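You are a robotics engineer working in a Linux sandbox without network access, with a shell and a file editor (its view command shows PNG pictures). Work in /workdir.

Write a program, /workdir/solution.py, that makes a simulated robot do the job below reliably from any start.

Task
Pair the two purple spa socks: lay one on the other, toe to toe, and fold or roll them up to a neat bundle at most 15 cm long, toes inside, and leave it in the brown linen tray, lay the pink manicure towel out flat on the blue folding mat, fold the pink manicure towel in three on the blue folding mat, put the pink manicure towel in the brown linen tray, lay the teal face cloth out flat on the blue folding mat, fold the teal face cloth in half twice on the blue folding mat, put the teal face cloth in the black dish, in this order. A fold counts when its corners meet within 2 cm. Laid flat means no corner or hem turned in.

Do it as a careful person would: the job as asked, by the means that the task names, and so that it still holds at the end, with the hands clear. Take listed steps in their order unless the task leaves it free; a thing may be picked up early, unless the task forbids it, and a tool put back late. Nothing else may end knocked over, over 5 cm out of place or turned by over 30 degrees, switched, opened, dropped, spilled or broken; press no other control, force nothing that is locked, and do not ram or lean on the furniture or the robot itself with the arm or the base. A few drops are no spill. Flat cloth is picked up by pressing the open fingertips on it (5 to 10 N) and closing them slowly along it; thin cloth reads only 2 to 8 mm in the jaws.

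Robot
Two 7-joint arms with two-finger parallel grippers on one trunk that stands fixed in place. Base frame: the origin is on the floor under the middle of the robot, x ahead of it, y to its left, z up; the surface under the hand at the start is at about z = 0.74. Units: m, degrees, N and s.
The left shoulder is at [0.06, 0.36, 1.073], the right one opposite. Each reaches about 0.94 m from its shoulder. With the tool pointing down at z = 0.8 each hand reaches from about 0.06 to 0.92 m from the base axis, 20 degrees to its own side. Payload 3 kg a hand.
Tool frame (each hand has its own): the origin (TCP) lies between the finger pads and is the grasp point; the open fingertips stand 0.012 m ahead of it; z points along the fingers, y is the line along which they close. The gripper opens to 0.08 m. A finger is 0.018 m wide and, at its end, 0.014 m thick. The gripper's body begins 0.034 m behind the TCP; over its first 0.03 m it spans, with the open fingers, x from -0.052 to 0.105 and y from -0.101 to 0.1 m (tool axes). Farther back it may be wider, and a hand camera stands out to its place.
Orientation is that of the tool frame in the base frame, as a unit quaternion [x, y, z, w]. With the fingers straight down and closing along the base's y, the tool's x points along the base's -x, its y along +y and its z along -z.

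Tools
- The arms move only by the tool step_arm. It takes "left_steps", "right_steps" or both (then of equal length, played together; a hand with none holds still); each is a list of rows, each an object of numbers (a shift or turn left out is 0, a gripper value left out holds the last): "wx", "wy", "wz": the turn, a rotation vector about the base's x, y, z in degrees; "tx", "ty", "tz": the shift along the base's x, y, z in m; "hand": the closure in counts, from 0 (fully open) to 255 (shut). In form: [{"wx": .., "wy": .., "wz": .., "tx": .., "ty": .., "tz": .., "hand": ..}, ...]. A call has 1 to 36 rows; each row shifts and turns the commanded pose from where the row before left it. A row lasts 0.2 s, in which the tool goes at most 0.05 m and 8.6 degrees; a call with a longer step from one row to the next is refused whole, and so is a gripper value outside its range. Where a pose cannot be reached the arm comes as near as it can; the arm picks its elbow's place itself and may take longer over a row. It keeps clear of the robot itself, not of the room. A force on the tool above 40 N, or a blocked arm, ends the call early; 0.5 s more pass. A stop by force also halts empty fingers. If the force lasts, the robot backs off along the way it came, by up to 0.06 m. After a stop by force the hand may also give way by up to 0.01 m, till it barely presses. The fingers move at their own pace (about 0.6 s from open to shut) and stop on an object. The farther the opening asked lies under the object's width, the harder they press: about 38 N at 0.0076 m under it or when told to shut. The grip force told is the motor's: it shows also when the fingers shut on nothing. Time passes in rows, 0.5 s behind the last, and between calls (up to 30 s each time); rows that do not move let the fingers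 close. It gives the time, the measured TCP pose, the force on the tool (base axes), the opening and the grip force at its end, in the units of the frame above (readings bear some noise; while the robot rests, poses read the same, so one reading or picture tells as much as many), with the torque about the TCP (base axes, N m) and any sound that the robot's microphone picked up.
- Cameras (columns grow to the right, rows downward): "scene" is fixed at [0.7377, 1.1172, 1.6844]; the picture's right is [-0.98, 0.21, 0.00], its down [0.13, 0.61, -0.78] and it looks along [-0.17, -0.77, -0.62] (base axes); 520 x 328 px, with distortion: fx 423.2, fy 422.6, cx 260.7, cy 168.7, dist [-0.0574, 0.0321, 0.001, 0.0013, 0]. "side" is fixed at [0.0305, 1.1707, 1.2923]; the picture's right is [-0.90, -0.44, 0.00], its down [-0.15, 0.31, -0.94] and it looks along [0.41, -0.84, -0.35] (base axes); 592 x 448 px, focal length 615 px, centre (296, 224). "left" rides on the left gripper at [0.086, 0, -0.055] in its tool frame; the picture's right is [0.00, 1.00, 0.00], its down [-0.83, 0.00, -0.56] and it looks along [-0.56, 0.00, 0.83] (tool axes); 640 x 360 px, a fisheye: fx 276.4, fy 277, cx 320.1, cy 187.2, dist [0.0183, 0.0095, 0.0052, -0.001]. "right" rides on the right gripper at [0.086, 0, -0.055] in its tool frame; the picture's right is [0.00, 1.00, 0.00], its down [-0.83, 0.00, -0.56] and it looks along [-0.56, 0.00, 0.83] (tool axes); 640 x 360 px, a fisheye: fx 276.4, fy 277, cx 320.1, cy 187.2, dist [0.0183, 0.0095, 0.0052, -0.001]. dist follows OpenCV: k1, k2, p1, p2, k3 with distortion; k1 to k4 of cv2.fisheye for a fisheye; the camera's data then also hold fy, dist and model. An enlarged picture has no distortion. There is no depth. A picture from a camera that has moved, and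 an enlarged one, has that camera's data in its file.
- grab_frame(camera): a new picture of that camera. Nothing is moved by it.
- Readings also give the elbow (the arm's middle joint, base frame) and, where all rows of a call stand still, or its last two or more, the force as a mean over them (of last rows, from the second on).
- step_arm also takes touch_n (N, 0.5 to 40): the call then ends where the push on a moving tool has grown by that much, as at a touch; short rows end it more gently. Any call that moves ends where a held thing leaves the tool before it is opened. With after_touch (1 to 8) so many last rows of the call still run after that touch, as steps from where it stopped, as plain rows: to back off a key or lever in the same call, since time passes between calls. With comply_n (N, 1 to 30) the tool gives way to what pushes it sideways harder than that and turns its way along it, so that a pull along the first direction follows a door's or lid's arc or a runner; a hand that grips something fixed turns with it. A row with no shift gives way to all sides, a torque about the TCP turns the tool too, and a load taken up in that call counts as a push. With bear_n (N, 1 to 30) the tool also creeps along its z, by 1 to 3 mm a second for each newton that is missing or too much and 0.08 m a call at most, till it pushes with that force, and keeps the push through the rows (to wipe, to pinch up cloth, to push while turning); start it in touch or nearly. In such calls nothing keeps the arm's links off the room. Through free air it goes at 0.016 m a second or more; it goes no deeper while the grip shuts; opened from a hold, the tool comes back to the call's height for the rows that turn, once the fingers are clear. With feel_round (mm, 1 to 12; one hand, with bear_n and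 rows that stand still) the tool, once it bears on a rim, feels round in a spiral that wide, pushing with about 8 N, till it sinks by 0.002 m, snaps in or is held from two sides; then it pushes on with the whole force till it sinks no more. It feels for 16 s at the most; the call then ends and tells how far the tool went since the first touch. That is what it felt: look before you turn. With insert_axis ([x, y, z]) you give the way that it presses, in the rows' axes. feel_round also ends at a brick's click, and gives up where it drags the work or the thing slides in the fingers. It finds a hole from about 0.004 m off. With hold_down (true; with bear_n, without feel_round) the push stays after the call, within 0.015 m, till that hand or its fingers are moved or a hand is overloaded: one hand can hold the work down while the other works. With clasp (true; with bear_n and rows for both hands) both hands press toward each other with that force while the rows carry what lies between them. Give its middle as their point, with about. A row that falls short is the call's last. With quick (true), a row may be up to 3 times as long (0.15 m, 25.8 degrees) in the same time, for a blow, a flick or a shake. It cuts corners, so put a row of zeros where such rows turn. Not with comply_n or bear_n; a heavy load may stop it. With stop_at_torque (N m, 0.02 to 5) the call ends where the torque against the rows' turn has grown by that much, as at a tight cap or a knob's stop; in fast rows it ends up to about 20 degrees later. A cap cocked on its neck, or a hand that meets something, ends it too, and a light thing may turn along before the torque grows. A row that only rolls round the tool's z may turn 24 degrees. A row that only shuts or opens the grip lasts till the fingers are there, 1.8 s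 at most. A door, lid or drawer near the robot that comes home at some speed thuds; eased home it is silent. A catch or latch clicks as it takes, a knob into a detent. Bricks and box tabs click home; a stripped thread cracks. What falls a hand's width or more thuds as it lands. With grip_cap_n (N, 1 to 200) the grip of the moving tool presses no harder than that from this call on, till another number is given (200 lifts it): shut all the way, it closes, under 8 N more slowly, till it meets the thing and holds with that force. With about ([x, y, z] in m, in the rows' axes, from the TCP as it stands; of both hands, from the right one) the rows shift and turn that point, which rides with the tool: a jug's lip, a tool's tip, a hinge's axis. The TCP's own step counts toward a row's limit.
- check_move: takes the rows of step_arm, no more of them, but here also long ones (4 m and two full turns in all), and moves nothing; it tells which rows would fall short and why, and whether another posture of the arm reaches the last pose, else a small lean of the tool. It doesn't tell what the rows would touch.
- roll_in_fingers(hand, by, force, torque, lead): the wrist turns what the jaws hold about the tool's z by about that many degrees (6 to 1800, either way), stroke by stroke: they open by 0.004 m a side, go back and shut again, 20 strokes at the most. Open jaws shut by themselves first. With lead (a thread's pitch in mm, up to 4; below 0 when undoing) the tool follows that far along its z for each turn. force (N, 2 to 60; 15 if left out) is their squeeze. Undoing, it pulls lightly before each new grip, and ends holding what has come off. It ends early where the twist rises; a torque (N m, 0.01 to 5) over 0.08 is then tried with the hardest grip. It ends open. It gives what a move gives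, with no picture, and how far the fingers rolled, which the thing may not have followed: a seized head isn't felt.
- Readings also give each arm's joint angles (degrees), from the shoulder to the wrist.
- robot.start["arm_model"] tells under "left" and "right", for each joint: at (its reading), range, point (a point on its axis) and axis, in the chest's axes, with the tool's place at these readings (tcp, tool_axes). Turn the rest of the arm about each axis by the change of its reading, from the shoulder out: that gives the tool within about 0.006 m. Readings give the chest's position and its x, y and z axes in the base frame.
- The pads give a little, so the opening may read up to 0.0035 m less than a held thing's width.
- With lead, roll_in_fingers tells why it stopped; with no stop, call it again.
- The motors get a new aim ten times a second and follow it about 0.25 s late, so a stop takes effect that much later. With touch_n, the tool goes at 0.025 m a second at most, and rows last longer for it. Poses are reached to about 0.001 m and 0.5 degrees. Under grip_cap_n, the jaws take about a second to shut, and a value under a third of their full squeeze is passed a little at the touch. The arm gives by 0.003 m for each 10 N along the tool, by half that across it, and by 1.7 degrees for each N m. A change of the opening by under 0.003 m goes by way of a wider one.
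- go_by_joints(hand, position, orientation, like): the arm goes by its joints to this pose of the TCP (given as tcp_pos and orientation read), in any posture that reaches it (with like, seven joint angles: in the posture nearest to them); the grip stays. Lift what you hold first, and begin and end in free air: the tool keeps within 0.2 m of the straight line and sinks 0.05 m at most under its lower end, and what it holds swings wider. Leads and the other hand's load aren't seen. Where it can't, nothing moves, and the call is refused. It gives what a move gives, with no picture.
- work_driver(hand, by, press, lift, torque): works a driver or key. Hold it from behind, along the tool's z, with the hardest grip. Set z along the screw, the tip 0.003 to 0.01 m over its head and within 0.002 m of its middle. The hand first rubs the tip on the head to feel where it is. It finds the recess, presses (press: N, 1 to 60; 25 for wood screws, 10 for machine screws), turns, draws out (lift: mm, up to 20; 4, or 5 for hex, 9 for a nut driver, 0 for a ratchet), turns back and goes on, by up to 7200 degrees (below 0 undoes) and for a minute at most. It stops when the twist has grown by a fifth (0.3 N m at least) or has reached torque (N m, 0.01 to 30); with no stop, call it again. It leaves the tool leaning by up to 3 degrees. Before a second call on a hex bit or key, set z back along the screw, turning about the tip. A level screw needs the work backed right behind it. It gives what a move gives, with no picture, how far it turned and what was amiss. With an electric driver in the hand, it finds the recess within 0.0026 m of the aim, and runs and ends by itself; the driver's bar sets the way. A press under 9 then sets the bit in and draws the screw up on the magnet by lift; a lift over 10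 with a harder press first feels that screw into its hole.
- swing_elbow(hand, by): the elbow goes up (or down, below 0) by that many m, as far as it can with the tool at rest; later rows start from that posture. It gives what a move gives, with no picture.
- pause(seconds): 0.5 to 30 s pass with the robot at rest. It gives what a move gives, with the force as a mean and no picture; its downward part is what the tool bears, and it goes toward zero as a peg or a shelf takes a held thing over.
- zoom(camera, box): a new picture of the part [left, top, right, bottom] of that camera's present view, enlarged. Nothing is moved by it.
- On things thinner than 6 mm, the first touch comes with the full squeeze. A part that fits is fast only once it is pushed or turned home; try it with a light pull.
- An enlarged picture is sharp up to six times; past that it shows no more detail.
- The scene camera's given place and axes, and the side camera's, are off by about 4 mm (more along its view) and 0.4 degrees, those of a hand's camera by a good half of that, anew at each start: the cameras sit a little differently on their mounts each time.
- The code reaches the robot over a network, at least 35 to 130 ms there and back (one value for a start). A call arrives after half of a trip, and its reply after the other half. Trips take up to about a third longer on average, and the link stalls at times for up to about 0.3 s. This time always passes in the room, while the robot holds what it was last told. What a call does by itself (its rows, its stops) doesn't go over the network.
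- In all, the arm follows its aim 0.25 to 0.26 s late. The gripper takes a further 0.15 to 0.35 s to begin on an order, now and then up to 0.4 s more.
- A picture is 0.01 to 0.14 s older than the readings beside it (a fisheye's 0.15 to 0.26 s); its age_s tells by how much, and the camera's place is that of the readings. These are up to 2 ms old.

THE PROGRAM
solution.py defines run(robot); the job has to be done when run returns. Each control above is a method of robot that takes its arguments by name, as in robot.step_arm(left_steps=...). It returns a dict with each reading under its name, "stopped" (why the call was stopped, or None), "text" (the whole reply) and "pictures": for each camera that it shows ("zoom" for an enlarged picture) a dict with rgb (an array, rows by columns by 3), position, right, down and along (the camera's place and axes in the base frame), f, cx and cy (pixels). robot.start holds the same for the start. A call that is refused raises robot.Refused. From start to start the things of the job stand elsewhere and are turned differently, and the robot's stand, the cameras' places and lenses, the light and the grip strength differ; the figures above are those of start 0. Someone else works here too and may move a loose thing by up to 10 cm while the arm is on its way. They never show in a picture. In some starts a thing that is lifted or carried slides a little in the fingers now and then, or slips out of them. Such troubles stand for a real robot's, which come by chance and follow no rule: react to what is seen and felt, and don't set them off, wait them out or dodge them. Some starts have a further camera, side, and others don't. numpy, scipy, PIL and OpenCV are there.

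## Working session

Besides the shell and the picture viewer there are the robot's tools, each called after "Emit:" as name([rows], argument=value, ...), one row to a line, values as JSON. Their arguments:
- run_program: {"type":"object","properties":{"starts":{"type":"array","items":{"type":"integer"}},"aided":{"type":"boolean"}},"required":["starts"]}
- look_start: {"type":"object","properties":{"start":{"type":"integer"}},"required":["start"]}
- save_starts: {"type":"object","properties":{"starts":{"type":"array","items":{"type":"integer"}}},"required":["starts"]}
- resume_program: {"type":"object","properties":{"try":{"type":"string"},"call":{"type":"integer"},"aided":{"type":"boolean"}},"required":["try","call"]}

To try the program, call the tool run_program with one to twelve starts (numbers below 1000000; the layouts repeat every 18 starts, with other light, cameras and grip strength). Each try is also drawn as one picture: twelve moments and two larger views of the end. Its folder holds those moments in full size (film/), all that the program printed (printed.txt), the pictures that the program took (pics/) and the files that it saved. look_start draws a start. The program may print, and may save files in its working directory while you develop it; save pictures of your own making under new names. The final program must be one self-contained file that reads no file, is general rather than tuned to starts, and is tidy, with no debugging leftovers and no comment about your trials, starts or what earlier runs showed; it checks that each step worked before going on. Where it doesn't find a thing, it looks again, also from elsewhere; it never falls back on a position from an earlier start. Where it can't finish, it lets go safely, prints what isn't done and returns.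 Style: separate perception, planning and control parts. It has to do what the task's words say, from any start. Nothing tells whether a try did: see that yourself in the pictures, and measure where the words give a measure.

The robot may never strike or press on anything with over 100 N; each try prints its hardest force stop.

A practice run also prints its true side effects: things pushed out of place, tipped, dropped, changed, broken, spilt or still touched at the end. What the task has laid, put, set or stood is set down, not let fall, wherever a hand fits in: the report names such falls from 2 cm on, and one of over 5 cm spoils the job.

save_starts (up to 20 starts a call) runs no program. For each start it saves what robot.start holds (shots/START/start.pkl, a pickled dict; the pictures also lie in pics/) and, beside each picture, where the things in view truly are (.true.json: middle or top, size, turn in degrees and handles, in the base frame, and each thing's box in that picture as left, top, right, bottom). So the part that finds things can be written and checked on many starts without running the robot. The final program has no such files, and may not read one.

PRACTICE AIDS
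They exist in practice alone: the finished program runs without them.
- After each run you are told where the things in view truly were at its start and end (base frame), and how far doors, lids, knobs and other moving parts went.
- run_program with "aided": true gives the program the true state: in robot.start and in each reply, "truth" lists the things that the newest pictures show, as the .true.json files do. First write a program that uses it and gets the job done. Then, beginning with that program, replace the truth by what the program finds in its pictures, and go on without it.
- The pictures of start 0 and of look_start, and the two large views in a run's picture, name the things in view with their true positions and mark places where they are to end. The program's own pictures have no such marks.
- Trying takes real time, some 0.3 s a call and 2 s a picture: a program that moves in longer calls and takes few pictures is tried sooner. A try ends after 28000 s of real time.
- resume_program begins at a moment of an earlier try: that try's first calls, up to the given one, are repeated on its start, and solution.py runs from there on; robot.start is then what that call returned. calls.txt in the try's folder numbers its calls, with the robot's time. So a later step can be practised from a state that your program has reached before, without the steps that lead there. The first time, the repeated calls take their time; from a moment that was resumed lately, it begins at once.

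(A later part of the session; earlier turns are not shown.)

```bash
cd /workdir/dev; cat p4_job.py
```

```text
# ======================================================================== the job

LONGEST_BUNDLE = 0.148


class Task:
    """What the parts of the job share: the arms, the eyes and getting hold of cloth."""

    def __init__(self, arms, eyes, thing, steps):
        self.arms, self.eyes, self.thing = arms, eyes, thing
        self.steps, self.steps_done = steps, 0
        self.chance = np.random.default_rng(0)
        self.cloths = []
        self.found_moved = False

    def watch(self):
        self.cloths = self.eyes.watch(self.thing)
        return self.cloths[0]

    def choose(self, grips, onward=lambda hand, grip, pose: []):
        """The grips and poses, by hand, with which the arms get to one or two grips and on from there, or None."""
        for shared, poses in pair_options(*grips) if len(grips) == 2 else single_options(*grips):
            paths = self.arms.route(hover(poses))
            for hand, pose in poses.items():
                paths[hand] += [pose] + onward(hand, shared[hand], pose)
            if self.arms.can_follow(paths):
                return shared, poses
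        note("no option", [grip.point for grip in grips])  # DEV
        return None

    def approach(self, grips, poses):
        """Bring the open fingers down to these grips, unless the cloth was moved meanwhile."""
        if not self.arms.travel(hover(poses), opening={hand: grip.opening for hand, grip in grips.items()}, settle=1):
            return False
        points = np.vstack([cloth.surface for cloth in self.cloths])
        shift = self.eyes.shift_of(next(iter(poses)), self.thing, points)
        self.found_moved = shift.any() and not self.found_moved
        if self.found_moved:
            self.eyes.expect(self.thing, points[:, :2] + shift, 0.07)
        return not self.found_moved and self.arms.move(poses)

    def take(self, grips, poses, force=7.0, thinnest=0.0):
        """Pinch at these grips; True if every hand has hold of at least that much cloth."""
        if (self.approach(grips, poses) and self.arms.pinch(grips, force)
                and all(self.arms.opening(hand) > thinnest for hand in grips)):
            return True
        self.arms.let_go(list(grips), max(grip.opening for grip in grips.values()))
        return False

    def take_one(self, hand, grip, turn=0.0, **options):
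        return self.take({hand: grip}, {hand: grip.pose_for(hand, turn)}, **options)

    def rub(self, pulls, force, turn=0.0):
        """Press the fingertips on the cloth at some grips and draw each along by its pull; False if out of reach."""
        def drawn(_, grip, pose):
            return [replace(pose.shifted(at(pulls[grip], 0)), yaw=pose.yaw + turn)]

        choice = self.choose(list(pulls), drawn)
        if choice:
            grips = choice[0]
            if self.approach(*choice) and self.arms.press(grips, force):
                note("rub", {h: (self.arms.position(h), self.arms.push(h), pulls[g]) for h, g in grips.items()}, round(turn, 1))  # DEV
                self.arms.move({hand: drawn(hand, grip, self.arms.pose(hand)) for hand, grip in grips.items()},
                               0.04, settle=1, bear_n=force)
                note("rubbed", {h: (self.arms.position(h), self.arms.state[h + "_wrist_force"]) for h in grips})  # DEV
            self.arms.lift(grips)
        return bool(choice)

    def container_shift(self, hand, container, shape):
        """How far the container under a hand has been moved since it was seen."""
        return self.eyes.shift_of(hand, container, np.c_[shape.points, np.full(len(shape.points), container.z)])


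class SockTask(Task):
    """Pairs the socks where they lie, folds them up and puts the bundle in the tray."""

    HAND = "left"

    def __init__(self, arms, eyes):
        super().__init__(arms, eyes, SOCKS, ("pair the two purple spa socks", "fold the socks up to a bundle",
                                             "leave the bundle in the brown linen tray"))

    def perform(self):
        for _ in range(3):
            self.steps_done = 0
            pair = self.pair_up()
            self.steps_done = 1
            if self.fold_toes_in(pair) and self.fold_up(pair):
                self.steps_done = 2
                if self.stow(-pair.leg):
                    self.steps_done = 3
                    return
            self.eyes.locate(SOCKS)
        raise Unfinished("the socks did not stay in a bundle")

    def pair_up(self):
        """Move one sock onto the other, first its cuff and then its toe; returns the lower sock."""
        base = None
        for _ in range(16):
            tag("pairing")  # DEV
            self.watch()
            shapes = [cloth.shape for cloth in self.cloths]
            socks = [sock for sock in map(fit_sock, shapes) if sock]
            note("socks", [(round(c.shape.area, 4), round(c.level(50), 4)) for c in self.cloths], len(socks))  # DEV
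            if len(socks) == 2 and socks[0].lies_like(socks[1]):
                top, base = sorted(socks, key=lambda sock: sock.heel @ socks[0].heel_side)
                self.move_end(top.cuff, top.leg, top.toe, base.cuff + base.leg * 0.008, base.leg, base, 0.045)
                continue
            if base is None or not covers(shapes, base):
                base = socks[0] if socks else None
            loose = part_beside(shapes, base) if base else None
            note("loose", loose and loose.area)  # DEV
            if base and len(shapes) == 1 and (loose is None or loose.area < 0.12 * base.shape.area):
                return base
            if loose is not None and len(shapes) == 1:
                toe, foot = loose_end(loose, base.cuff)
                if abs(dist(toe, base.cuff) - dist(base.toe, base.cuff)) < 0.06 and dist(toe, base.toe) > 0.05:
                    self.move_end(toe, foot if foot @ base.foot > 0.5 else base.foot, base.cuff,
                                  base.toe + base.foot * 0.008, base.foot, base, 0.052)
                    continue
            self.lay_out(loose or shapes[-1], base)
            self.eyes.locate(SOCKS)
        raise Unfinished("the socks could not be laid on one another")

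    def move_end(self, tip, outward, anchor, goal, goal_outward, base, opening):
        """Lay one end of the upper sock on that of the lower one."""
        grip, turn = Grip.at_edge(tip, outward, TABLE_Z + LAYER, opening), turn_between(outward, goal_outward)
        if self.take_one(self.HAND, grip, turn):
            start = self.arms.pose(self.HAND)
            end = Pose(at(goal - goal_outward * dist(tip, grip.point), TABLE_Z + FINGERTIP + 0.011), start.yaw + turn)
            if self.arms.carry({self.HAND: sock_swing(self.HAND, start, end, anchor, base.heel_side)}, 0.16):
                self.arms.smooth_off([self.HAND], goal_outward, opening + 0.005)

    def lay_out(self, shape, base):
        """Pick a sock up by an end and lay it stretched out beside the other one."""
        sock, mat = fit_sock(shape), self.eyes.mat
        tip, outward = (sock.toe, sock.foot) if sock else loose_end(shape, base.heel if base else shape.middle)
        hand = "left" if tip[1] > mat.centre[1] - mat.length / 2 else "right"
        end, way, foot = sock_lane(hand, mat, base, [cloth.shape for cloth in self.cloths])
        if sock and base and sock.bend != base.bend:
            foot = -foot
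        cloth = min(self.cloths, key=lambda c: np.linalg.norm(c.shape.outline - tip, axis=1).min())
        grip = Grip.at_edge(tip, outward, max(cloth.height_near(tip - outward * 0.03), TABLE_Z + LAYER), 0.055)
        turn = turn_between(outward, foot)
        note("lay out", tip, outward, end, way, turn)  # DEV
        if self.take_one(hand, grip, turn):
            start = self.arms.pose(hand)
            path = [Pose(stop, start.yaw + turn) for stop in trail(end, way, 0.30, TABLE_Z)]
            path = [within_reach(hand, pose) for pose in [start.at_height(1.05)] + path]
            if self.arms.carry({hand: path[:2]}, 0.2, settle=3) and self.arms.carry({hand: path[2:]}, 0.15):
                self.arms.slip_off([hand], way)
            self.eyes.expect(SOCKS, [end, end - way * 0.35], 0.2)

    def fold_over(self, grip, target, way, top, thinnest):
        """Pinch one end of the pair and fold it over to a target, where that end points that way."""
        turn = turn_between(grip.outward, -way)
        if self.take_one(self.HAND, grip, turn, thinnest=thinnest):
            start = self.arms.pose(self.HAND)
            end = Pose(at(target, top + FINGERTIP + 0.004), start.yaw + turn)
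            if self.arms.carry({self.HAND: fold_arc(self.HAND, start, end)}, 0.14):
                self.arms.sweep_off([self.HAND], way)

    def fold_toes_in(self, pair):
        """Fold both feet over the heels onto the legs."""
        for _ in range(3):
            grip = Grip.at_edge(pair.toe, pair.foot, TABLE_Z + 2 * LAYER, 0.062, 6.0)
            self.fold_over(grip, pair.heel + pair.leg * (dist(grip.point, pair.heel) - 0.03), pair.leg, TABLE_Z + 0.01, 0.0)
            tag("half")  # DEV
            shape = self.watch().shape
            note("half", shape.length, shape.width)  # DEV
            if len(self.cloths) == 1 and shape.length < 0.26 and shape.width < 0.14:
                return True
            pair = fit_sock(shape)
            if pair is None or len(self.cloths) > 1:
                break
        return False

    def fold_up(self, pair):
        """Fold the heels over onto the cuffs, which covers the toes."""
        for thinnest in (0.0062, 0.0062, 0.0, 0.0):
            cloth = self.cloths[0]
            heel, cuff = ends_along(cloth, pair.leg)
            grip, target = Grip.at_edge(heel, -pair.leg, TABLE_Z + 0.015, 0.065, 6.0), cuff - pair.leg * 0.035
            self.fold_over(grip, target, pair.leg, max(cloth.height_near(target), TABLE_Z + 0.012) + 0.012, thinnest)
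            tag("bundle")  # DEV
            self.watch()
            if self.is_bundle():
                return True
            if self.cloths[0].shape.length < 0.19:
                break
        return False

    def is_bundle(self):
        cloth = self.cloths[0]
        note("bundle", len(self.cloths), cloth.shape.length, cloth.shape.width, cloth.shape.diameter, cloth.level(50), cloth.level(95))  # DEV
        return len(self.cloths) == 1 and cloth.shape.length <= LONGEST_BUNDLE

    def stow(self, spine):
        """Carry the bundle, whose last fold faces the way spine, into the tray."""
        for _ in range(6):
            tray = self.eyes.locate(TRAY)
            note("clearance", tray.clearance(self.cloths[0].surface[:, :2]))  # DEV
            if tray.clearance(self.cloths[0].surface[:, :2]) > 0:
                return True
            spine = turned(spine, self.carry_bundle(tray, spine))
            tag("moved")  # DEV
            self.watch()
            if not self.is_bundle():
                break
        return False

    def carry_bundle(self, tray, spine):
        """Bring the bundle to the tray, or to the mat if no hand reaches both; returns by how much it was turned."""
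        arms, cloth = self.arms, self.cloths[0]
        grip = bundle_grip(cloth, spine)
        hand, goal, to_tray = bundle_route(grip, tray, self.eyes.mat)
        turn = wrap(heading(tray.axis) - heading(spine), 0, 90)
        if not self.take_one(hand, grip, thinnest=0.0075):
            return 0.0
        start = arms.pose(hand).at_height(TABLE_Z + (0.12 if to_tray else 0.10))
        place = goal + turned(start.xy - cloth.shape.centre, turn) * 0.6
        above = Pose(at(place, start.position[2]), start.yaw + turn)
        self.eyes.expect(SOCKS, [place, start.xy], 0.13)
        if arms.carry({hand: [within_reach(hand, start.towards(above, share)) for share in (0, 0.5, 1)]}, 0.16, settle=1):
            spy("scene", arms.position(hand) - [0, 0, 0.04], 0.13, "carried")  # DEV
            if to_tray:
                place = place + self.container_shift(hand, TRAY, tray)
            self.eyes.expect(SOCKS, [place], 0.13)
            if arms.carry({hand: within_reach(hand, above.moved_to(place, FLOOR_Z + FINGERTIP + 0.014), 8.0)}, 0.08):
                note("down", arms.push(hand), goal)  # DEV
                arms.let_go([hand], 0.07)
        return turn

    def still_holds(self):
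        self.watch()
        return self.is_bundle() and self.eyes.locate(TRAY).clearance(self.cloths[0].shape.middle) > 0


class LinenTask(Task):
    """Lays a cloth out flat on the mat, folds it and tows it into a container."""

    def __init__(self, arms, eyes, thing, folds, tow):
        super().__init__(arms, eyes, thing, ("lay the %s out flat" % thing.name, "fold the " + thing.name,
                                             "put the %s in the %s" % (thing.name, tow.container.name)))
        self.folds, self.tow = folds, tow
        self.weave = None
        self.just_unfurled = False

    def perform(self):
        for allowance in (0.0, 0.0, 0.0, 0.004):
            self.steps_done = 0
            self.weave = Weave(self.lay_flat())
            self.steps_done = 1
            if all(self.fold(fold, allowance) for fold in self.folds):
                self.steps_done = 2
                if self.stow():
                    self.steps_done = 3
                    return
        raise Unfinished("the %s did not stay folded" % self.thing.name)

    def lay_flat(self):
        """Work on the cloth till it lies flat and square on the mat, and return it as it is seen then."""
        linen, mat = self.thing, self.eyes.mat
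        place, laid_way, shares = place_on_mat(mat, linen), None, []
        for _ in range(24):
            cloth = self.watch()
            outline = cloth.outline
            shares.append(cloth.shape.area / linen.area)
            if is_flat(cloth, linen) and lies_square(cloth.shape, linen, mat):
                off = place - outline.middle
                note("off place", off, mat.clearance(outline.corners))  # DEV
                if mat.clearance(outline.corners) > 0.002:
                    return cloth
                way = mat.side_towards(off - 0.6 * mat.axis * (off @ mat.axis))[0]
                if self.stroke(outline, way, off @ way):
                    continue
            elif laid_way is not None and shares[-1] > 0.86 and outline.stray < 0.03 and cloth.ridge < 0.0125:
                way, laid_way = -laid_way, None
                if self.stroke(outline, way, 0.035):
                    continue
            stuck = len(shares) > 3 and shares[-1] < 0.8 and max(shares[-3:]) < shares[-4] + 0.03
            laid_way = self.open_up(cloth, place, stuck and len(shares) % 2 == 0)
        raise Unfinished("the %s would not lie flat" % linen.name)

    def stroke(self, outline, way, by):
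        """Press on the hem that faces that way and draw it outward, which smooths the cloth and moves it."""
        tag("stroked")  # DEV
        self.eyes.expect(self.thing, np.vstack([outline.corners, outline.corners + way * by]))
        return self.rub(hem_pulls(outline, way, by), 3.0)

    def open_up(self, cloth, place, afresh):
        """Spread the cloth by a hem if one shows, or else unfurl it; returns the way it was spread."""
        corners, share = find_corners(cloth), cloth.shape.area / self.thing.area
        folded = share < 0.55 and cloth.outline.stray < 0.012
        least = 0.5 if share < 0.48 and not self.just_unfurled else 0.04
        hems = [] if afresh or folded else [hem for hem in rate_hems(cloth.shape, corners, self.thing) if hem[0] > least]
        for _, a, b in sorted(hems, key=lambda hem: -hem[0] * self.chance.uniform(0.8, 1.2))[:3]:
            choice = self.choose(hem_grips(cloth, a, b))
            if choice:
                tag("spread")  # DEV
                self.just_unfurled = False
                return self.spread(*choice, place) if self.take(*choice) else None
        tag("unfurled")  # DEV
        if folded or not corners or (afresh and self.chance.random() < 0.5):
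            tag("plucked")  # DEV
            self.unfurl(middle_grip(cloth, direction(self.chance.uniform(0, 360))), place, 2.5)
        else:
            corner = max(corners, key=lambda c: rate_corner(c) + 0.2 * self.chance.random())
            grip = corner_grip(cloth, corner, -corner.inward, 0.06)
            self.unfurl(replace(grip, point=grip.point + corner.inward * self.chance.uniform(0.012, 0.025)), place, 7.0)
        self.just_unfurled = True
        return None

    def unfurl(self, grip, place, force):
        """Lift the cloth by one point so that it falls open, and trail it across the mat."""
        hand = "left" if grip.point[1] > -0.1 or (grip.point[0] < 0.6 and grip.point[1] > -0.2) else "right"
        way, hang = -SIDE[hand] * Y, self.thing.diagonal - 0.06
        turn = turn_between(grip.outward, way) + self.chance.uniform(-30, 30)
        if self.take_one(hand, grip, turn, force=force):
            start = self.arms.pose(hand)
            stops = trail(place + way * min(hang / 2 - 0.02, 0.16), way, hang, MAT_Z)
            path = [within_reach(hand, pose) for pose in [start.at_height(1.02)] + [Pose(stop, start.yaw + turn) for stop in stops]]
            self.eyes.expect(self.thing, self.eyes.mat.box, 0.03)
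            if self.arms.carry({hand: path[:2]}, 0.24, settle=1) and self.arms.carry({hand: path[2:]}, 0.2):
                self.arms.slip_off([hand], way)

    def spread(self, grips, poses, place):
        """Lift the hem that both hands hold, stretch it and lay the cloth down behind it."""
        arms, yaw = self.arms, poses["left"].yaw
        side = np.sign(perp(direction(yaw)) @ grips["left"].outward)
        middle = at(0.15 * (poses["left"].xy + poses["right"].xy) + 0.7 * (place + X * 0.04), 0.94)
        yaw += np.clip(-90 - yaw, -30, 30)
        self.eyes.expect(self.thing, self.eyes.mat.box, 0.03)
        raised = [hover({hand: arms.pose(hand) for hand in HANDS}), hand_pair(middle, arms.span() - 0.004, yaw)]
        if not arms.carry(by_hand(raised), 0.24):
            return None
        arms.pull_taut(self.thing.length - 0.005)
        options = list(laying_options(self.thing, place, middle, yaw, arms.span(), side, grips["left"].opening))
        way, swing, laying = next((option for option in options if arms.can_follow(by_hand(option[1] + option[2]))), options[-1])
        note("laying", round(arms.span(), 3), round(yaw), way.round())  # DEV
        if not (arms.carry(by_hand(swing), 0.24, settle=1) and arms.carry(by_hand(laying), 0.16)):
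            return None
        arms.slip_off(HANDS, way)
        return way

    def fold(self, fold, allowance):
        """Make one fold; True if its corners lie within the fold's tolerance and that allowance."""
        for _ in range(4):
            before = self.cloths[0].outline
            self.turn_flap(before, fold)
            tag("fold")  # DEV
            after = self.watch().outline
            if after.stray > before.stray + 0.012 or abs(after.sides.sum() - before.sides.sum()) > 0.04:
                return self.adjust_flap(before, fold) < V.get("tol", fold.tolerance + allowance)
        return False

    def turn_flap(self, outline, fold):
        moves = fold.moves(outline)

        def arc(hand, grip, start):
            lean = outward_lean(start.yaw, dist(*moves.values())) if len(moves) == 2 else 0.0
            return fold_arc(hand, start, Pose(at(moves[grip], MAT_Z + fold.top + FINGERTIP), start.yaw, lean))

        choice = self.choose(list(moves), arc)
        if choice and self.take(*choice, thinnest=0.0032 * fold.layers):
            grips = choice[0]
            if self.arms.carry({hand: arc(hand, grip, self.arms.pose(hand)) for hand, grip in grips.items()}, 0.12):
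                self.arms.sweep_off(list(grips), -next(iter(moves)).outward)

    def adjust_flap(self, before, fold):
        """Draw a flap that has just been laid to where it belongs; returns how far off its corners are then."""
        goals = fold.goals(before)
        for nudges_left in (3, 2, 1, 0):
            cloth = self.cloths[0]
            misfit = fold.misfit(before, cloth.outline)
            ends = self.weave.flap_ends(cloth, fold.way, 1 / fold.layers, goals)
            error = np.inf if ends is None else np.linalg.norm(ends - goals, axis=1).max()
            note("FLAP", self.folds.index(fold) if fold in self.folds else -1, None if ends is None else ((ends - goals) @ np.c_[-fold.way, perp(fold.way)] * 1000).round().tolist(), "misfit %.4f" % misfit, (Outline(cloth.outline.facing(fold.way), 0).sides - fold.sides_after(before)).round(4), "stray %.4f top %.4f %.4f" % (cloth.outline.stray, cloth.level(50), cloth.level(97)))  # DEV
            if error < 0.007 or misfit > 0.045 or not nudges_left:
                break
            if ends is None:    # the hem may be turned in: smooth it out
                ends = goals + fold.way * 0.012
            pulls, turn = fold.nudges(ends, goals)
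            if not self.rub(pulls, V.get("nudge", 2.0), turn):
                break
            tag("nudged")  # DEV
            self.watch()
        return max(error, misfit - 0.006)

    def stow(self):
        """Bring the folded cloth into its container; True if it lies there still folded."""
        outline, lead = self.cloths[0].outline, X
        folded = np.sort(outline.sides)
        for _ in range(5):
            container = self.eyes.locate(self.tow.container)
            note("clearance", container.clearance(outline.corners))  # DEV
            if container.clearance(outline.corners) > -0.005:
                return True
            lead = self.tow_in(outline, container, lead)
            tag("stowed")  # DEV
            outline = self.watch().outline
            note("stowed", (np.sort(outline.sides) - folded).round(4), "stray %.4f" % outline.stray, "off", (outline.middle - berth(self.tow.container, container, self.eyes.mat)[0]) @ np.c_[lead, perp(lead)])  # DEV
            spy("scene", at(outline.middle, 0.76), 0.17, "stowed_s")  # DEV
            if outline.stray > 0.025 or np.abs(np.sort(outline.sides) - folded).max() > V.get("tol", 0.02):
                break
        return False

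    def tow_in(self, outline, container, lead):
        """Tow the cloth into the container by the end that faces lead; returns the way that end faces then."""
        arms, hand, tow = self.arms, "right", self.tow
        goal, way, stops = berth(tow.container, container, self.eyes.mat)
        if container.clearance(outline.middle) > 0:
            lead = way = way if (goal - outline.middle) @ way > -0.01 else -way
            stops = []
        grip = tow.grip(outline, lead)
        turn = turn_between(grip.outward, way)
        if not self.take_one(hand, grip, turn, thinnest=0.007):
            return lead
        start = arms.pose(hand)
        self.eyes.expect(self.thing, [outline.middle, goal], 0.17)
        if arms.carry({hand: tow.approach(hand, start, grip.outward, stops)}, 0.1, settle=1):
            spy("scene", arms.position(hand) - [0, -0.05, 0.04], 0.2, "carried")  # DEV
            if stops:
                goal = goal + self.container_shift(hand, tow.container, container)
            self.eyes.expect(self.thing, [goal], self.thing.length / 2 - 0.01)
            if arms.carry({hand: tow.landing(hand, goal + way * dist(grip.point, outline.middle), way, start.yaw + turn)}, 0.1):
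                arms.slip_off([hand], way, 0.012, 0.05)
        return turned(grip.outward, arms.pose(hand).yaw - start.yaw)


def do_job(arms, eyes, socks, linens):
    """Do the parts of the job in their order. The linen can be done without the socks, but
    a cloth that is left on the mat is in the way of the next one."""
    eyes.find_mat()
    try:
        socks.perform()
    except Unfinished as trouble:
        print("Left the socks:", trouble)
    for linen in linens:
        linen.perform()
    if socks.steps_done == len(socks.steps) and not socks.still_holds():
        socks.steps_done = 1


def run(robot):
    arms = Arms(robot)
    eyes = Eyes(robot, arms)
    socks = SockTask(arms, eyes)
    linens = [LinenTask(arms, eyes, TOWEL, TOWEL_FOLDS, TOWEL_TOW),
              LinenTask(arms, eyes, FACE_CLOTH, FACE_CLOTH_FOLDS, FACE_CLOTH_TOW)]
    try:
        do_job(arms, eyes, socks, linens)
    except (Unfinished, robot.Refused) as trouble:
        print("Stopped:", trouble)
    finally:
        arms.finish()
        left = [step for task in [socks] + linens for step in task.steps[task.steps_done:]]
        print("Not done: " + "; ".join(left) + "." if left else "The job is done.")
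```

```bash
cd /workdir/dev; cat t19.py; echo ------; cat t20.py; echo ------; cat t21.py; echo -----; cat vc.py; echo ----; cat rows.py; ls /workdir/runs | tail -14; ls /workdir/runs/015_start15 | head -80
```

```text
import sys,glob,pickle,re,numpy as np,cv2
sys.path.insert(0,'/workdir'); import solution as S
from solution import *
S.note=lambda *a:None
ims=[]
for s in (1,3,5,9,13,15):
    f=sorted(glob.glob('/workdir/runs/015_start%d/d*_nearblack.pkl'%s))[0]; p,pts=pickle.load(open(f,'rb'))
    g=Grid(pts.mean(0),0.36,0.003); rgb,seen=rectify(p,g,DISH.z,False); m=colour_mask(rgb,'black')&seen
    a=rgb.copy(); a[~seen]//=3; b=a.copy(); b[m]=(255,0,0); cs=cv2.findContours(g.mark(pts[:,:2]),0,1)[0]; cv2.drawContours(b,cs,-1,(0,255,0),1)
    ims.append(np.hstack([cv2.resize(p['rgb'],(426,240)),a,b]))
cv2.imwrite('/workdir/v/a.png',np.vstack([np.hstack(ims[i:i+2]) for i in range(0,6,2)])[...,::-1])
------
import sys,glob,pickle,re,numpy as np,cv2
sys.path.insert(0,'/workdir'); import solution as S
from solution import *
S.note=lambda *a:None
ims=[]
for s,th in ((16,TRAY),(5,DISH),(17,DISH)):
    fs=sorted(glob.glob('/workdir/runs/015_start%d/d*.pkl'%s)); k=max(i for i,f in enumerate(fs) if 'wide' not in f); p=pickle.load(open(fs[k+1],'rb'))
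    rgb,seen=rectify(p,TABLE_MAP,th.z); m=colour_mask(rgb,th.colour)&seen; b=rgb.copy(); b[m]=(255,0,0)
    ims.append(np.hstack([cv2.resize(p['rgb'],(533,300)),rgb[:,:300],b[:,:300]]))
cv2.imwrite('/workdir/v/b.png',np.vstack(ims)[...,::-1])
------
import sys,glob,pickle,re,numpy as np,cv2,time
sys.path.insert(0,'/workdir'); import solution as S
from solution import *
from vc import items,crisp
S.note=lambda *a:None
np.set_printoptions(precision=0,suppress=True,linewidth=200)
def load(f,colour):
    p,m,h,z=pickle.load(open(f,'rb')); c=S.see_cloths(p,S.Grid(m,np.array(h),0.001),z,colour)[0]; c.p=p; return c
def measure(w,c,fold,ways):
    for way in ways:
        a,b,cc,d=c.outline.facing(way); e=w.flap_ends(c,fold.way,1/fold.layers,np.array([d,cc]))
        if e is not None:
            out=unit(cc+d-a-b); side=unit(b-a); n=perp(side)
            return e,'T %s O %s gap %s side %s'%(((e-a)@n*1000).round(),((np.array([d,cc])-a)@n*1000).round(),((np.array([d,cc])-e)@n*1000).round(),((e-np.array([d,cc]))@side*1000).round()),way
    return None,None,ways[0]
ims=[]
def pic(c,e,way,lab,half):
    px=300; g=S.Grid(c.outline.middle,half,2*half/px); z=c.level(40); im=crisp(S.rectify(c.p[0],g,z)[0]).copy()
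    for q in ([] if e is None else e): cv2.circle(im,tuple(int(v) for v in g.to_cell(q)),3,(255,0,0),1)
    a,b,cc,d=c.outline.facing(way); ang=heading(a+b-cc-d); im=cv2.warpAffine(im,cv2.getRotationMatrix2D((px/2,px/2),-ang,1),(px,px))
    n=int(0.02/g.cell); cv2.line(im,(4,px-22),(4+n,px-22),(255,255,0),2); cv2.putText(im,lab,(3,px-5),0,0.45,(255,255,0),1); ims.append(im)
colour=sys.argv[2]; folds=dict(pink=TOWEL_FOLDS,teal=FACE_CLOTH_FOLDS)[colour]
for run in sorted(sum((glob.glob('/workdir/runs/'+g) for g in sys.argv[1].split(',')),[])):
    it=items(run,colour,'.'); s=run.split('start')[1]
    for k in range(1,len(it)):
        if 'stowed' in it[k][1] and 'stowed' not in it[k-1][1]:
            j=k-1
            while re.search('fold|nudged|probed',it[j][1]): j-=1
            w=Weave(load(it[j][0],colour)); c0=load(it[k-1][0],colour); f=folds[1]; half=0.1 if colour=='teal' else 0.16
            e0,t0,w0=measure(w,c0,f,[f.way]); pic(c0,e0,w0,s+' '+it[k-1][1],half); print(s,it[k][1],'before',t0)
            for m in range(k,len(it)):
                if 'stowed' not in it[m][1] or (m>k and len(sys.argv)<4): break
                c1=load(it[m][0],colour); e1,t1,w1=measure(w,c1,f,[turned(f.way,a) for a in (-70,-20,-120)]); print('            after',t1); pic(c1,e1,w1,s+' '+it[m][1],half)
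ims+=[ims[0]*0]*(-len(ims)%6); cv2.imwrite('/workdir/v/a.png',np.vstack([np.hstack(ims[i:i+6]) for i in range(0,len(ims),6)])[...,::-1])
-----
import sys,glob,pickle,re,numpy as np,cv2
sys.path.insert(0,'/workdir'); import solution as S
S.note=lambda *a:None
def items(run,colour,pat):
    import os
    ds=sorted(glob.glob(run+'/d*_*.pkl')); ds=[d for d in ds if re.search(r'_(pink|teal|purple).pkl',d)]; out=[]; k=-1
    for l in open(run+'/log.txt'):
        if l.strip().endswith('cut off'): k+=1
        m=re.search(r'pic (\d+) (pink|teal|purple)_(\w+)',l)
        if m:
            k+=1
            if m.group(2)==colour and re.search(pat,m.group(3)): out.append((ds[k],m.group(1)+m.group(3)))
    return out
def crisp(im):
    g=im.astype(np.float32).mean(2); lo,hi=np.percentile(g,[30,99.5]); return np.uint8(np.clip((im.astype(np.float32)-lo*0.5)/(hi-lo*0.5)*200,0,255))
if __name__=='__main__':
    colour,pat,half,px,cols=sys.argv[2],sys.argv[3],float(sys.argv[4]),int(sys.argv[5]),int(sys.argv[6]); ims=[]
    for run in sorted(sum((glob.glob('/workdir/runs/'+g) for g in sys.argv[1].split(',')),[]),key=lambda d:(d.split('_')[0],int(re.findall(r'start(\d+)',d)[0]))):
        for f,lab in items(run,colour,pat):
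            p,m,h,z=pickle.load(open(f,'rb')); c=S.see_cloths(p,S.Grid(m,np.array(h),0.001),z,colour)
            if not c or c[0].shape.length>2*half: continue
            g=S.Grid(c[0].shape.centre,half,2*half/px); im=crisp(S.rectify(p[0],g,c[0].level(30))[0]); n=int(0.02/g.cell)
            cv2.line(im,(4,px-22),(4+n,px-22),(255,255,0),2); cv2.putText(im,re.findall(r'start(\d+)',run)[0]+' '+lab,(3,px-5),0,0.45,(255,255,0),1); ims.append(im)
    ims+=[ims[0]*0]*(-len(ims)%cols); a=np.vstack([np.hstack(ims[i:i+cols]) for i in range(0,len(ims),cols)]); cv2.imwrite('/workdir/v/a.png',a[...,::-1]); print(a.shape)
----
import sys,glob,cv2,numpy as np,os,re
# usage: rows.py size runglob tagregex [maxcols]
size=int(sys.argv[1]); rows=[]; mc=int(sys.argv[4]) if len(sys.argv)>4 else 1900//size
for d in sorted(sum((glob.glob('/workdir/runs/'+g) for g in sys.argv[2].split(',')),[]),key=lambda d:(d.split('_')[0],int(re.findall(r'start(\d+)',d)[0]))):
    ims=[]
    for f in sorted(glob.glob(d+'/m*.png')):
        if not re.search(sys.argv[3],os.path.basename(f)): continue
        im=cv2.imread(f); k=min(size/im.shape[1],size*0.76/im.shape[0]); im=cv2.resize(im,None,fx=k,fy=k,interpolation=cv2.INTER_AREA)
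        o=np.zeros((int(size*0.76)+1,size,3),np.uint8); o[:im.shape[0],:im.shape[1]]=im
        lab=re.findall(r'start(\d+)',d)[0]+' '+os.path.basename(f)[1:-4].lstrip('0')
        cv2.putText(o,lab,(3,o.shape[0]-5),0,0.42,(0,0,0),3); cv2.putText(o,lab,(3,o.shape[0]-5),0,0.42,(0,255,255),1); ims.append(o)
    if ims: rows.append(ims)
out=[]; cur=[]
for ims in rows:
    if cur and len(cur)+len(ims)>mc: out.append(cur); cur=[]
    cur+=ims
    while len(cur)>mc: out.append(cur[:mc]); cur=cur[mc:]
out.append(cur); n=max(map(len,out))
a=np.vstack([np.hstack(r+[r[0]*0]*(n-len(r))) for r in out]); cv2.imwrite('/workdir/v/a.png',a); print(a.shape)
014_start7
014_start9
015_start0
015_start1
015_start10
015_start13
015_start15
015_start16
015_start17
015_start2
015_start3
015_start5
015_start7
015_start9
calls.txt
d001_wide.pkl
d002_teal.pkl
d003_teal.pkl
d004_teal.pkl
d005_teal.pkl
d006_teal.pkl
d007_teal.pkl
d008_teal.pkl
d009_teal.pkl
d010_teal.pkl
d011_teal.pkl
d012_teal.pkl
d013_teal.pkl
d014_wide.pkl
d015_wide.pkl
d016_wide.pkl
d017_nearblack.pkl
d018_teal.pkl
d019_teal.pkl
d020_wide.pkl
d021_teal.pkl
d022_wide.pkl
d023_teal.pkl
d024_wide.pkl
d025_teal.pkl
d026_wide.pkl
d027_teal.pkl
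d028_teal.pkl
d029_teal.pkl
d030_teal.pkl
d031_teal.pkl
d032_teal.pkl
d033_teal.pkl
d034_teal.pkl
d035_teal.pkl
d036_teal.pkl
d037_teal.pkl
d038_teal.pkl
d039_teal.pkl
d040_teal.pkl
d041_teal.pkl
d042_teal.pkl
d043_teal.pkl
d044_teal.pkl
d045_teal.pkl
d046_teal.pkl
d047_teal.pkl
d048_teal.pkl
d049_teal.pkl
d050_teal.pkl
d051_teal.pkl
film
film.png
log.txt
m001_teal_look.png
m002_teal_unfurled.png
m003_teal_spread.png
m004_teal_spread.png
m005_teal_fold.png
m006_teal_probed.png
m007_teal_nudged.png
m008_teal_nudged.png
m009_teal_nudged.png
m010_rel0.png
m011_rel1.png
m012_teal_fold.png
m013_teal_probed.png
m014_teal_nudged.png
m015_carried.png
m016_teal_stowed.png
m017_stowed_s.png
m018_teal_stowed.png
m019_stowed_s.png
m020_teal_stowed.png
m021_stowed_s.png
m022_teal_stowed.png
m023_stowed_s.png
m024_teal_stowed.png
m025_stowed_s.png
```

```bash
cd /workdir/dev; python3 t19.py; python3 t20.py; cat /workdir/runs/015_start15/log.txt | cut -c1-260 | grep -v "TRUE\|weave\|pic \|dump" | head -70
```

```text
[9|26s] offset left -0.004547569463961288 [ 0.4785 -0.081 ] 0.477 0.336
[9|26s] CYCLE 0 {'tol': 0.04, 'cap': 800, 'spying': 1, 'bite2': 0.045, 'nudge': 3.5, 'probes': [(-12, 0), (0, 12)]}
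[13|39s] flat? 0.347 [0.162 0.077 0.186 0.316] stray 0.0458 ridge 0.0397 base 0.7527 [0, 27, 51, 96, 0, 0]
[24|73s] pinch {'right': (0.7586, 0.0046, 15.3, 8.1)}
[42|131s] flat? 0.569 [0.126 0.259 0.205 0.267] stray 0.0214 ridge 0.0222 base 0.7535 [93, 3, 6, 7, 5, 1]
[55|173s] pinch {'left': (0.7662, 0.0074, 16.9, 8.2), 'right': (0.7605, 0.0043, 24.5, 7.8)}
[59|197s] laying 0.133 -65 [-1. -0.]
[74|268s] twisted left 0.08 [-108.2, -40.7, 127.8, 70.2, 40.0, 103.4, 23.8]
[79|275s] by joints left [30.1, 30.8, 11.5, 72.4, 8.5, 94.1, 40.5] 0.02
[79|276s] flat? 0.796 [0.266 0.17  0.258 0.246] stray 0.0135 ridge 0.0171 base 0.7476 [91, 0, 79, 23]
[90|310s] pinch {'left': (0.7607, 0.0042, 24.9, 5.6), 'right': (0.7612, 0.0057, 18.4, 9.7)}
[94|336s] laying 0.232 -33 [-1. -0.]
[110|402s] flat? 0.988 [0.256 0.256 0.258 0.263] stray 0.0041 ridge 0.0048 base 0.7476 [80, 84, 88, 27]
[110|402s] off place [ 0.0207 -0.0012] 0.02508369948582631
[122|455s] pinch {'left': (0.7609, 0.0062, 15.7, 8.9), 'right': (0.7599, 0.0122, 22.5, 8.6)}
[137|508s] elbow right 0.28 [57.7, -66.1, -56.4, 143.3, -49.4, 89.1, -2.3]
[139|511s] FIRST 0 [[-9.0, -2.0], [7.0, -11.0]]
[149|543s] rub {'left': (array([ 0.3685, -0.0913,  0.7655]), 2.5, array([-0.   ,  0.012])), 'right': (array([ 0.5648, -0.073 ,  0.765 ]), 3.3, array([0.   , 0.012]))} 0.0
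[150|549s] rubbed {'left': (array([ 0.3688, -0.0792,  0.7652]), [-0.8, -2.2, 2.1]), 'right': (array([ 0.5645, -0.0622,  0.7643]), [-1.0, -2.9, 5.1])}
[159|573s] PROBE 0 3.5 asked [-12.   0.] ends [[-5.0, 2.0], [-9.0, -0.0]] outline [[2.0, 0.0], [-6.0, -2.0], [-12.0, -1.0], [3.0, 2.0]]
[159|573s] FLAP 0 [[-14.0, -1.0], [-2.0, -11.0]] misfit 0.0047 [ 0.0036 -0.0047  0.0003 -0.0016] stray 0.0033 top 0.7572 0.7636
[171|618s] rub {'left': (array([ 0.3673, -0.0832,  0.7655]), 2.5, array([-0.0063, -0.0017])), 'right': (array([ 0.5633, -0.0667,  0.765 ]), 3.7, array([-0.0054, -0.0141]))} 0.0
[172|626s] rubbed {'left': (array([ 0.3636, -0.0834,  0.7644]), [2.4, 0.3, 4.2]), 'right': (array([ 0.5573, -0.0804,  0.7649]), [-0.8, 0.6, 2.5])}
[181|651s] FLAP 0 [[1.0, 7.0], [-2.0, -7.0]] misfit 0.0047 [ 0.0045 -0.0033  0.0047 -0.0002] stray 0.0024 top 0.7546 0.7589
[193|688s] rub {'left': (array([ 0.3677, -0.0848,  0.7646]), 3.2, array([-0.0003, -0.0022])), 'right': (array([ 0.5589, -0.0811,  0.7648]), 3.6, array([-0.0003,  0.0007]))} 0.0
[194|694s] rubbed {'left': (array([ 0.3681, -0.0856,  0.7648]), [-0.1, 2.0, 3.3]), 'right': (array([ 0.5589, -0.0811,  0.7648]), [1.3, -0.5, 3.0])}
[203|718s] FLAP 0 [[1.0, 6.0], [-2.0, -8.0]] misfit 0.0047 [ 0.0042 -0.0025  0.0047 -0.0001] stray 0.0025 top 0.7539 0.7582
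[213|748s] rub {'left': (array([ 0.3677, -0.0821,  0.765 ]), 2.6, array([-0.0008, -0.0021])), 'right': (array([ 0.5605, -0.08  ,  0.7647]), 3.1, array([-0.0008,  0.0008]))} 0.0
[214|754s] rubbed {'left': (array([ 0.3675, -0.0831,  0.7651]), [-0.3, 3.1, 2.4]), 'right': (array([ 0.5602, -0.0798,  0.765 ]), [0.9, -1.6, 3.1])}
[223|774s] FLAP 0 [[-1.0, 5.0], [-1.0, -8.0]] misfit 0.0036 [ 0.0036 -0.0021  0.0033 -0.0006] stray 0.0027 top 0.7545 0.7591
[234|804s] pinch {'right': (0.7603, 0.0081, 21.4, 10.0)}
[245|848s] FIRST 1 [[1.0, -2.0], [13.0, -3.0]]
[256|879s] rub {'right': (array([ 0.3822, -0.0665,  0.7723]), 3.1, array([-0.   ,  0.012]))} 0.0
[257|884s] rubbed {'right': (array([ 0.3828, -0.0553,  0.7713]), [-1.6, -3.3, 2.3])}
[265|906s] twisted left 0.19 [163.3, -53.6, -106.9, 104.1, -33.9, 75.1, 67.8]
[269|915s] by joints left [31.3, 23.6, 12.6, 105.5, 10.7, 68.0, 37.8] 0.021
[269|915s] PROBE 1 3.5 asked [ 0. 12.] ends [[4.0, 14.0], [-5.0, 9.0]] outline [[3.0, 5.0], [-3.0, 4.0], [-3.0, 13.0], [2.0, 10.0]]
[269|916s] FLAP 1 [[5.0, 11.0], [8.0, 6.0]] misfit 0.0042 [-0.0023  0.0015  0.0042 -0.0012] stray 0.0038 top 0.7694 0.7804
[279|952s] rub {'right': (array([ 0.3855, -0.0571,  0.7722]), 2.7, array([ 0.0063, -0.0084]))} -1.4
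[281|959s] rubbed {'right': (array([ 0.3916, -0.0653,  0.7719]), [-1.4, 1.5, 3.0])}
[287|983s] FLAP 1 [[-2.0, 3.0], [4.0, 0.0]] misfit 0.0068 [0.0006 0.0005 0.0027 0.0008] stray 0.0068 top 0.7691 0.7827
[297|1019s] clearance -0.3986521824545265
[307|1050s] pinch {'right': (0.7674, 0.0138, 24.2, 5.3)}
[314|1116s] displacement black [0.12  0.015] gain 85.5
[318|1145s] lag {'right': array([-0.002,  0.04 ,  0.025])} {'right': (array([ 0.95, -0.44,  0.78, -0.52, 25.56, -3.55]), 0.741)}
[321|1172s] lag {'right': array([-0.001,  0.   ,  0.023])} {'right': (array([ 0.95, -0.4 ,  0.78, -0.85, 33.01, -3.63]), 0.725)}
[329|1202s] cut off
[333|1216s] stowed [-0.0218 -0.0162  0.0033  0.0067] stray 0.0110 off [-0.0503  0.1211]
[336|1224s] clearance -0.08797173182214957
[341|1235s] lag {'right': array([-0.   , -0.001,  0.026])} {'right': (array([ 0.95, -0.41,  0.78, -4.25, 25.83,  3.65]), 0.737)}
[347|1251s] stowed [-0.0181 -0.0156  0.0018  0.0142] stray 0.0122 off [-0.0502  0.1223]
[350|1263s] clearance -0.09387041900532606
[355|1278s] lag {'right': array([-0.001, -0.001,  0.028])} {'right': (array([ 0.95, -0.41,  0.78, -3.4 , 25.83,  2.98]), 0.739)}
[361|1298s] stowed [-0.0164 -0.0159  0.0016  0.0169] stray 0.0121 off [-0.0501  0.1218]
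[364|1309s] clearance -0.09478050717687808
[369|1320s] lag {'right': array([-0.001, -0.   ,  0.027])} {'right': (array([ 0.95, -0.41,  0.78, -3.28, 25.83,  2.88]), 0.739)}
[376|1341s] stowed [-0.0169 -0.0165  0.0011  0.0158] stray 0.0122 off [-0.0499  0.1211]
[378|1352s] clearance -0.09360637878219466
[383|1364s] lag {'right': array([-0.001,  0.001,  0.026])} {'right': (array([ 0.95, -0.41,  0.78, -3.32, 25.83,  2.92]), 0.738)}
[390|1385s] stowed [-0.0163 -0.0156  0.0018  0.0164] stray 0.0122 off [-0.0506  0.1224]
[394|1404s] flat? 0.303 [0.112 0.132 0.151 0.115] stray 0.0119 ridge 0.0254 base 0.7821 [29, 33, 12, 0, 1, 0]
[399|1419s] lag {'right': array([-0.  , -0.  ,  0.02])} {'right': (array([ 0.96, -0.38,  0.8 , 38.67, 29.4 , -8.57]), 0.736)}
[408|1443s] flat? 0.304 [0.112 0.132 0.151 0.115] stray 0.0119 ridge 0.0249 base 0.7823 [31, 27, 11, 0, 0, 0]
[413|1454s] lag {'left': array([-0.,  0., -0.]), 'right': array([-0.03 ,  0.002,  0.048])} {'left': (array([  0.42,   0.46,   1.08, -30.  ,   0.  ,   0.  ]), 0.357), 'right': (array([  0.96,  -0.38,   0.86, 172.68, -12.  ,  -9.51]), 0.765)}
[422|1470s] stopped: stopped in row 18 (right hand): the force on the tool passed its limit at 40 N (the readings are from after the stop); the command
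[432|1496s] flat? 0.304 [0.112 0.132 0.152 0.115] stray 0.0118 ridge 0.0244 base 0.7819 [32, 32, 14, 0, 1, 0]
[437|1513s] lag {'right': array([0.   , 0.   , 0.023])} {'right': (array([ 0.96, -0.38,  0.79, 40.74, 29.07, -8.23]), 0.74)}
[444|1535s] flat? 0.301 [0.112 0.132 0.15  0.115] stray 0.0121 ridge 0.0252 base 0.7814 [31, 32, 16, 0, 1, 0]
[448|1546s] displacement teal [-0.009 -0.012] gain 32.6
[449|1548s] stopped: stopped in row 2 (right hand): the force on the tool passed its limit at 40 N (the readings are from after the stop); the commande
```

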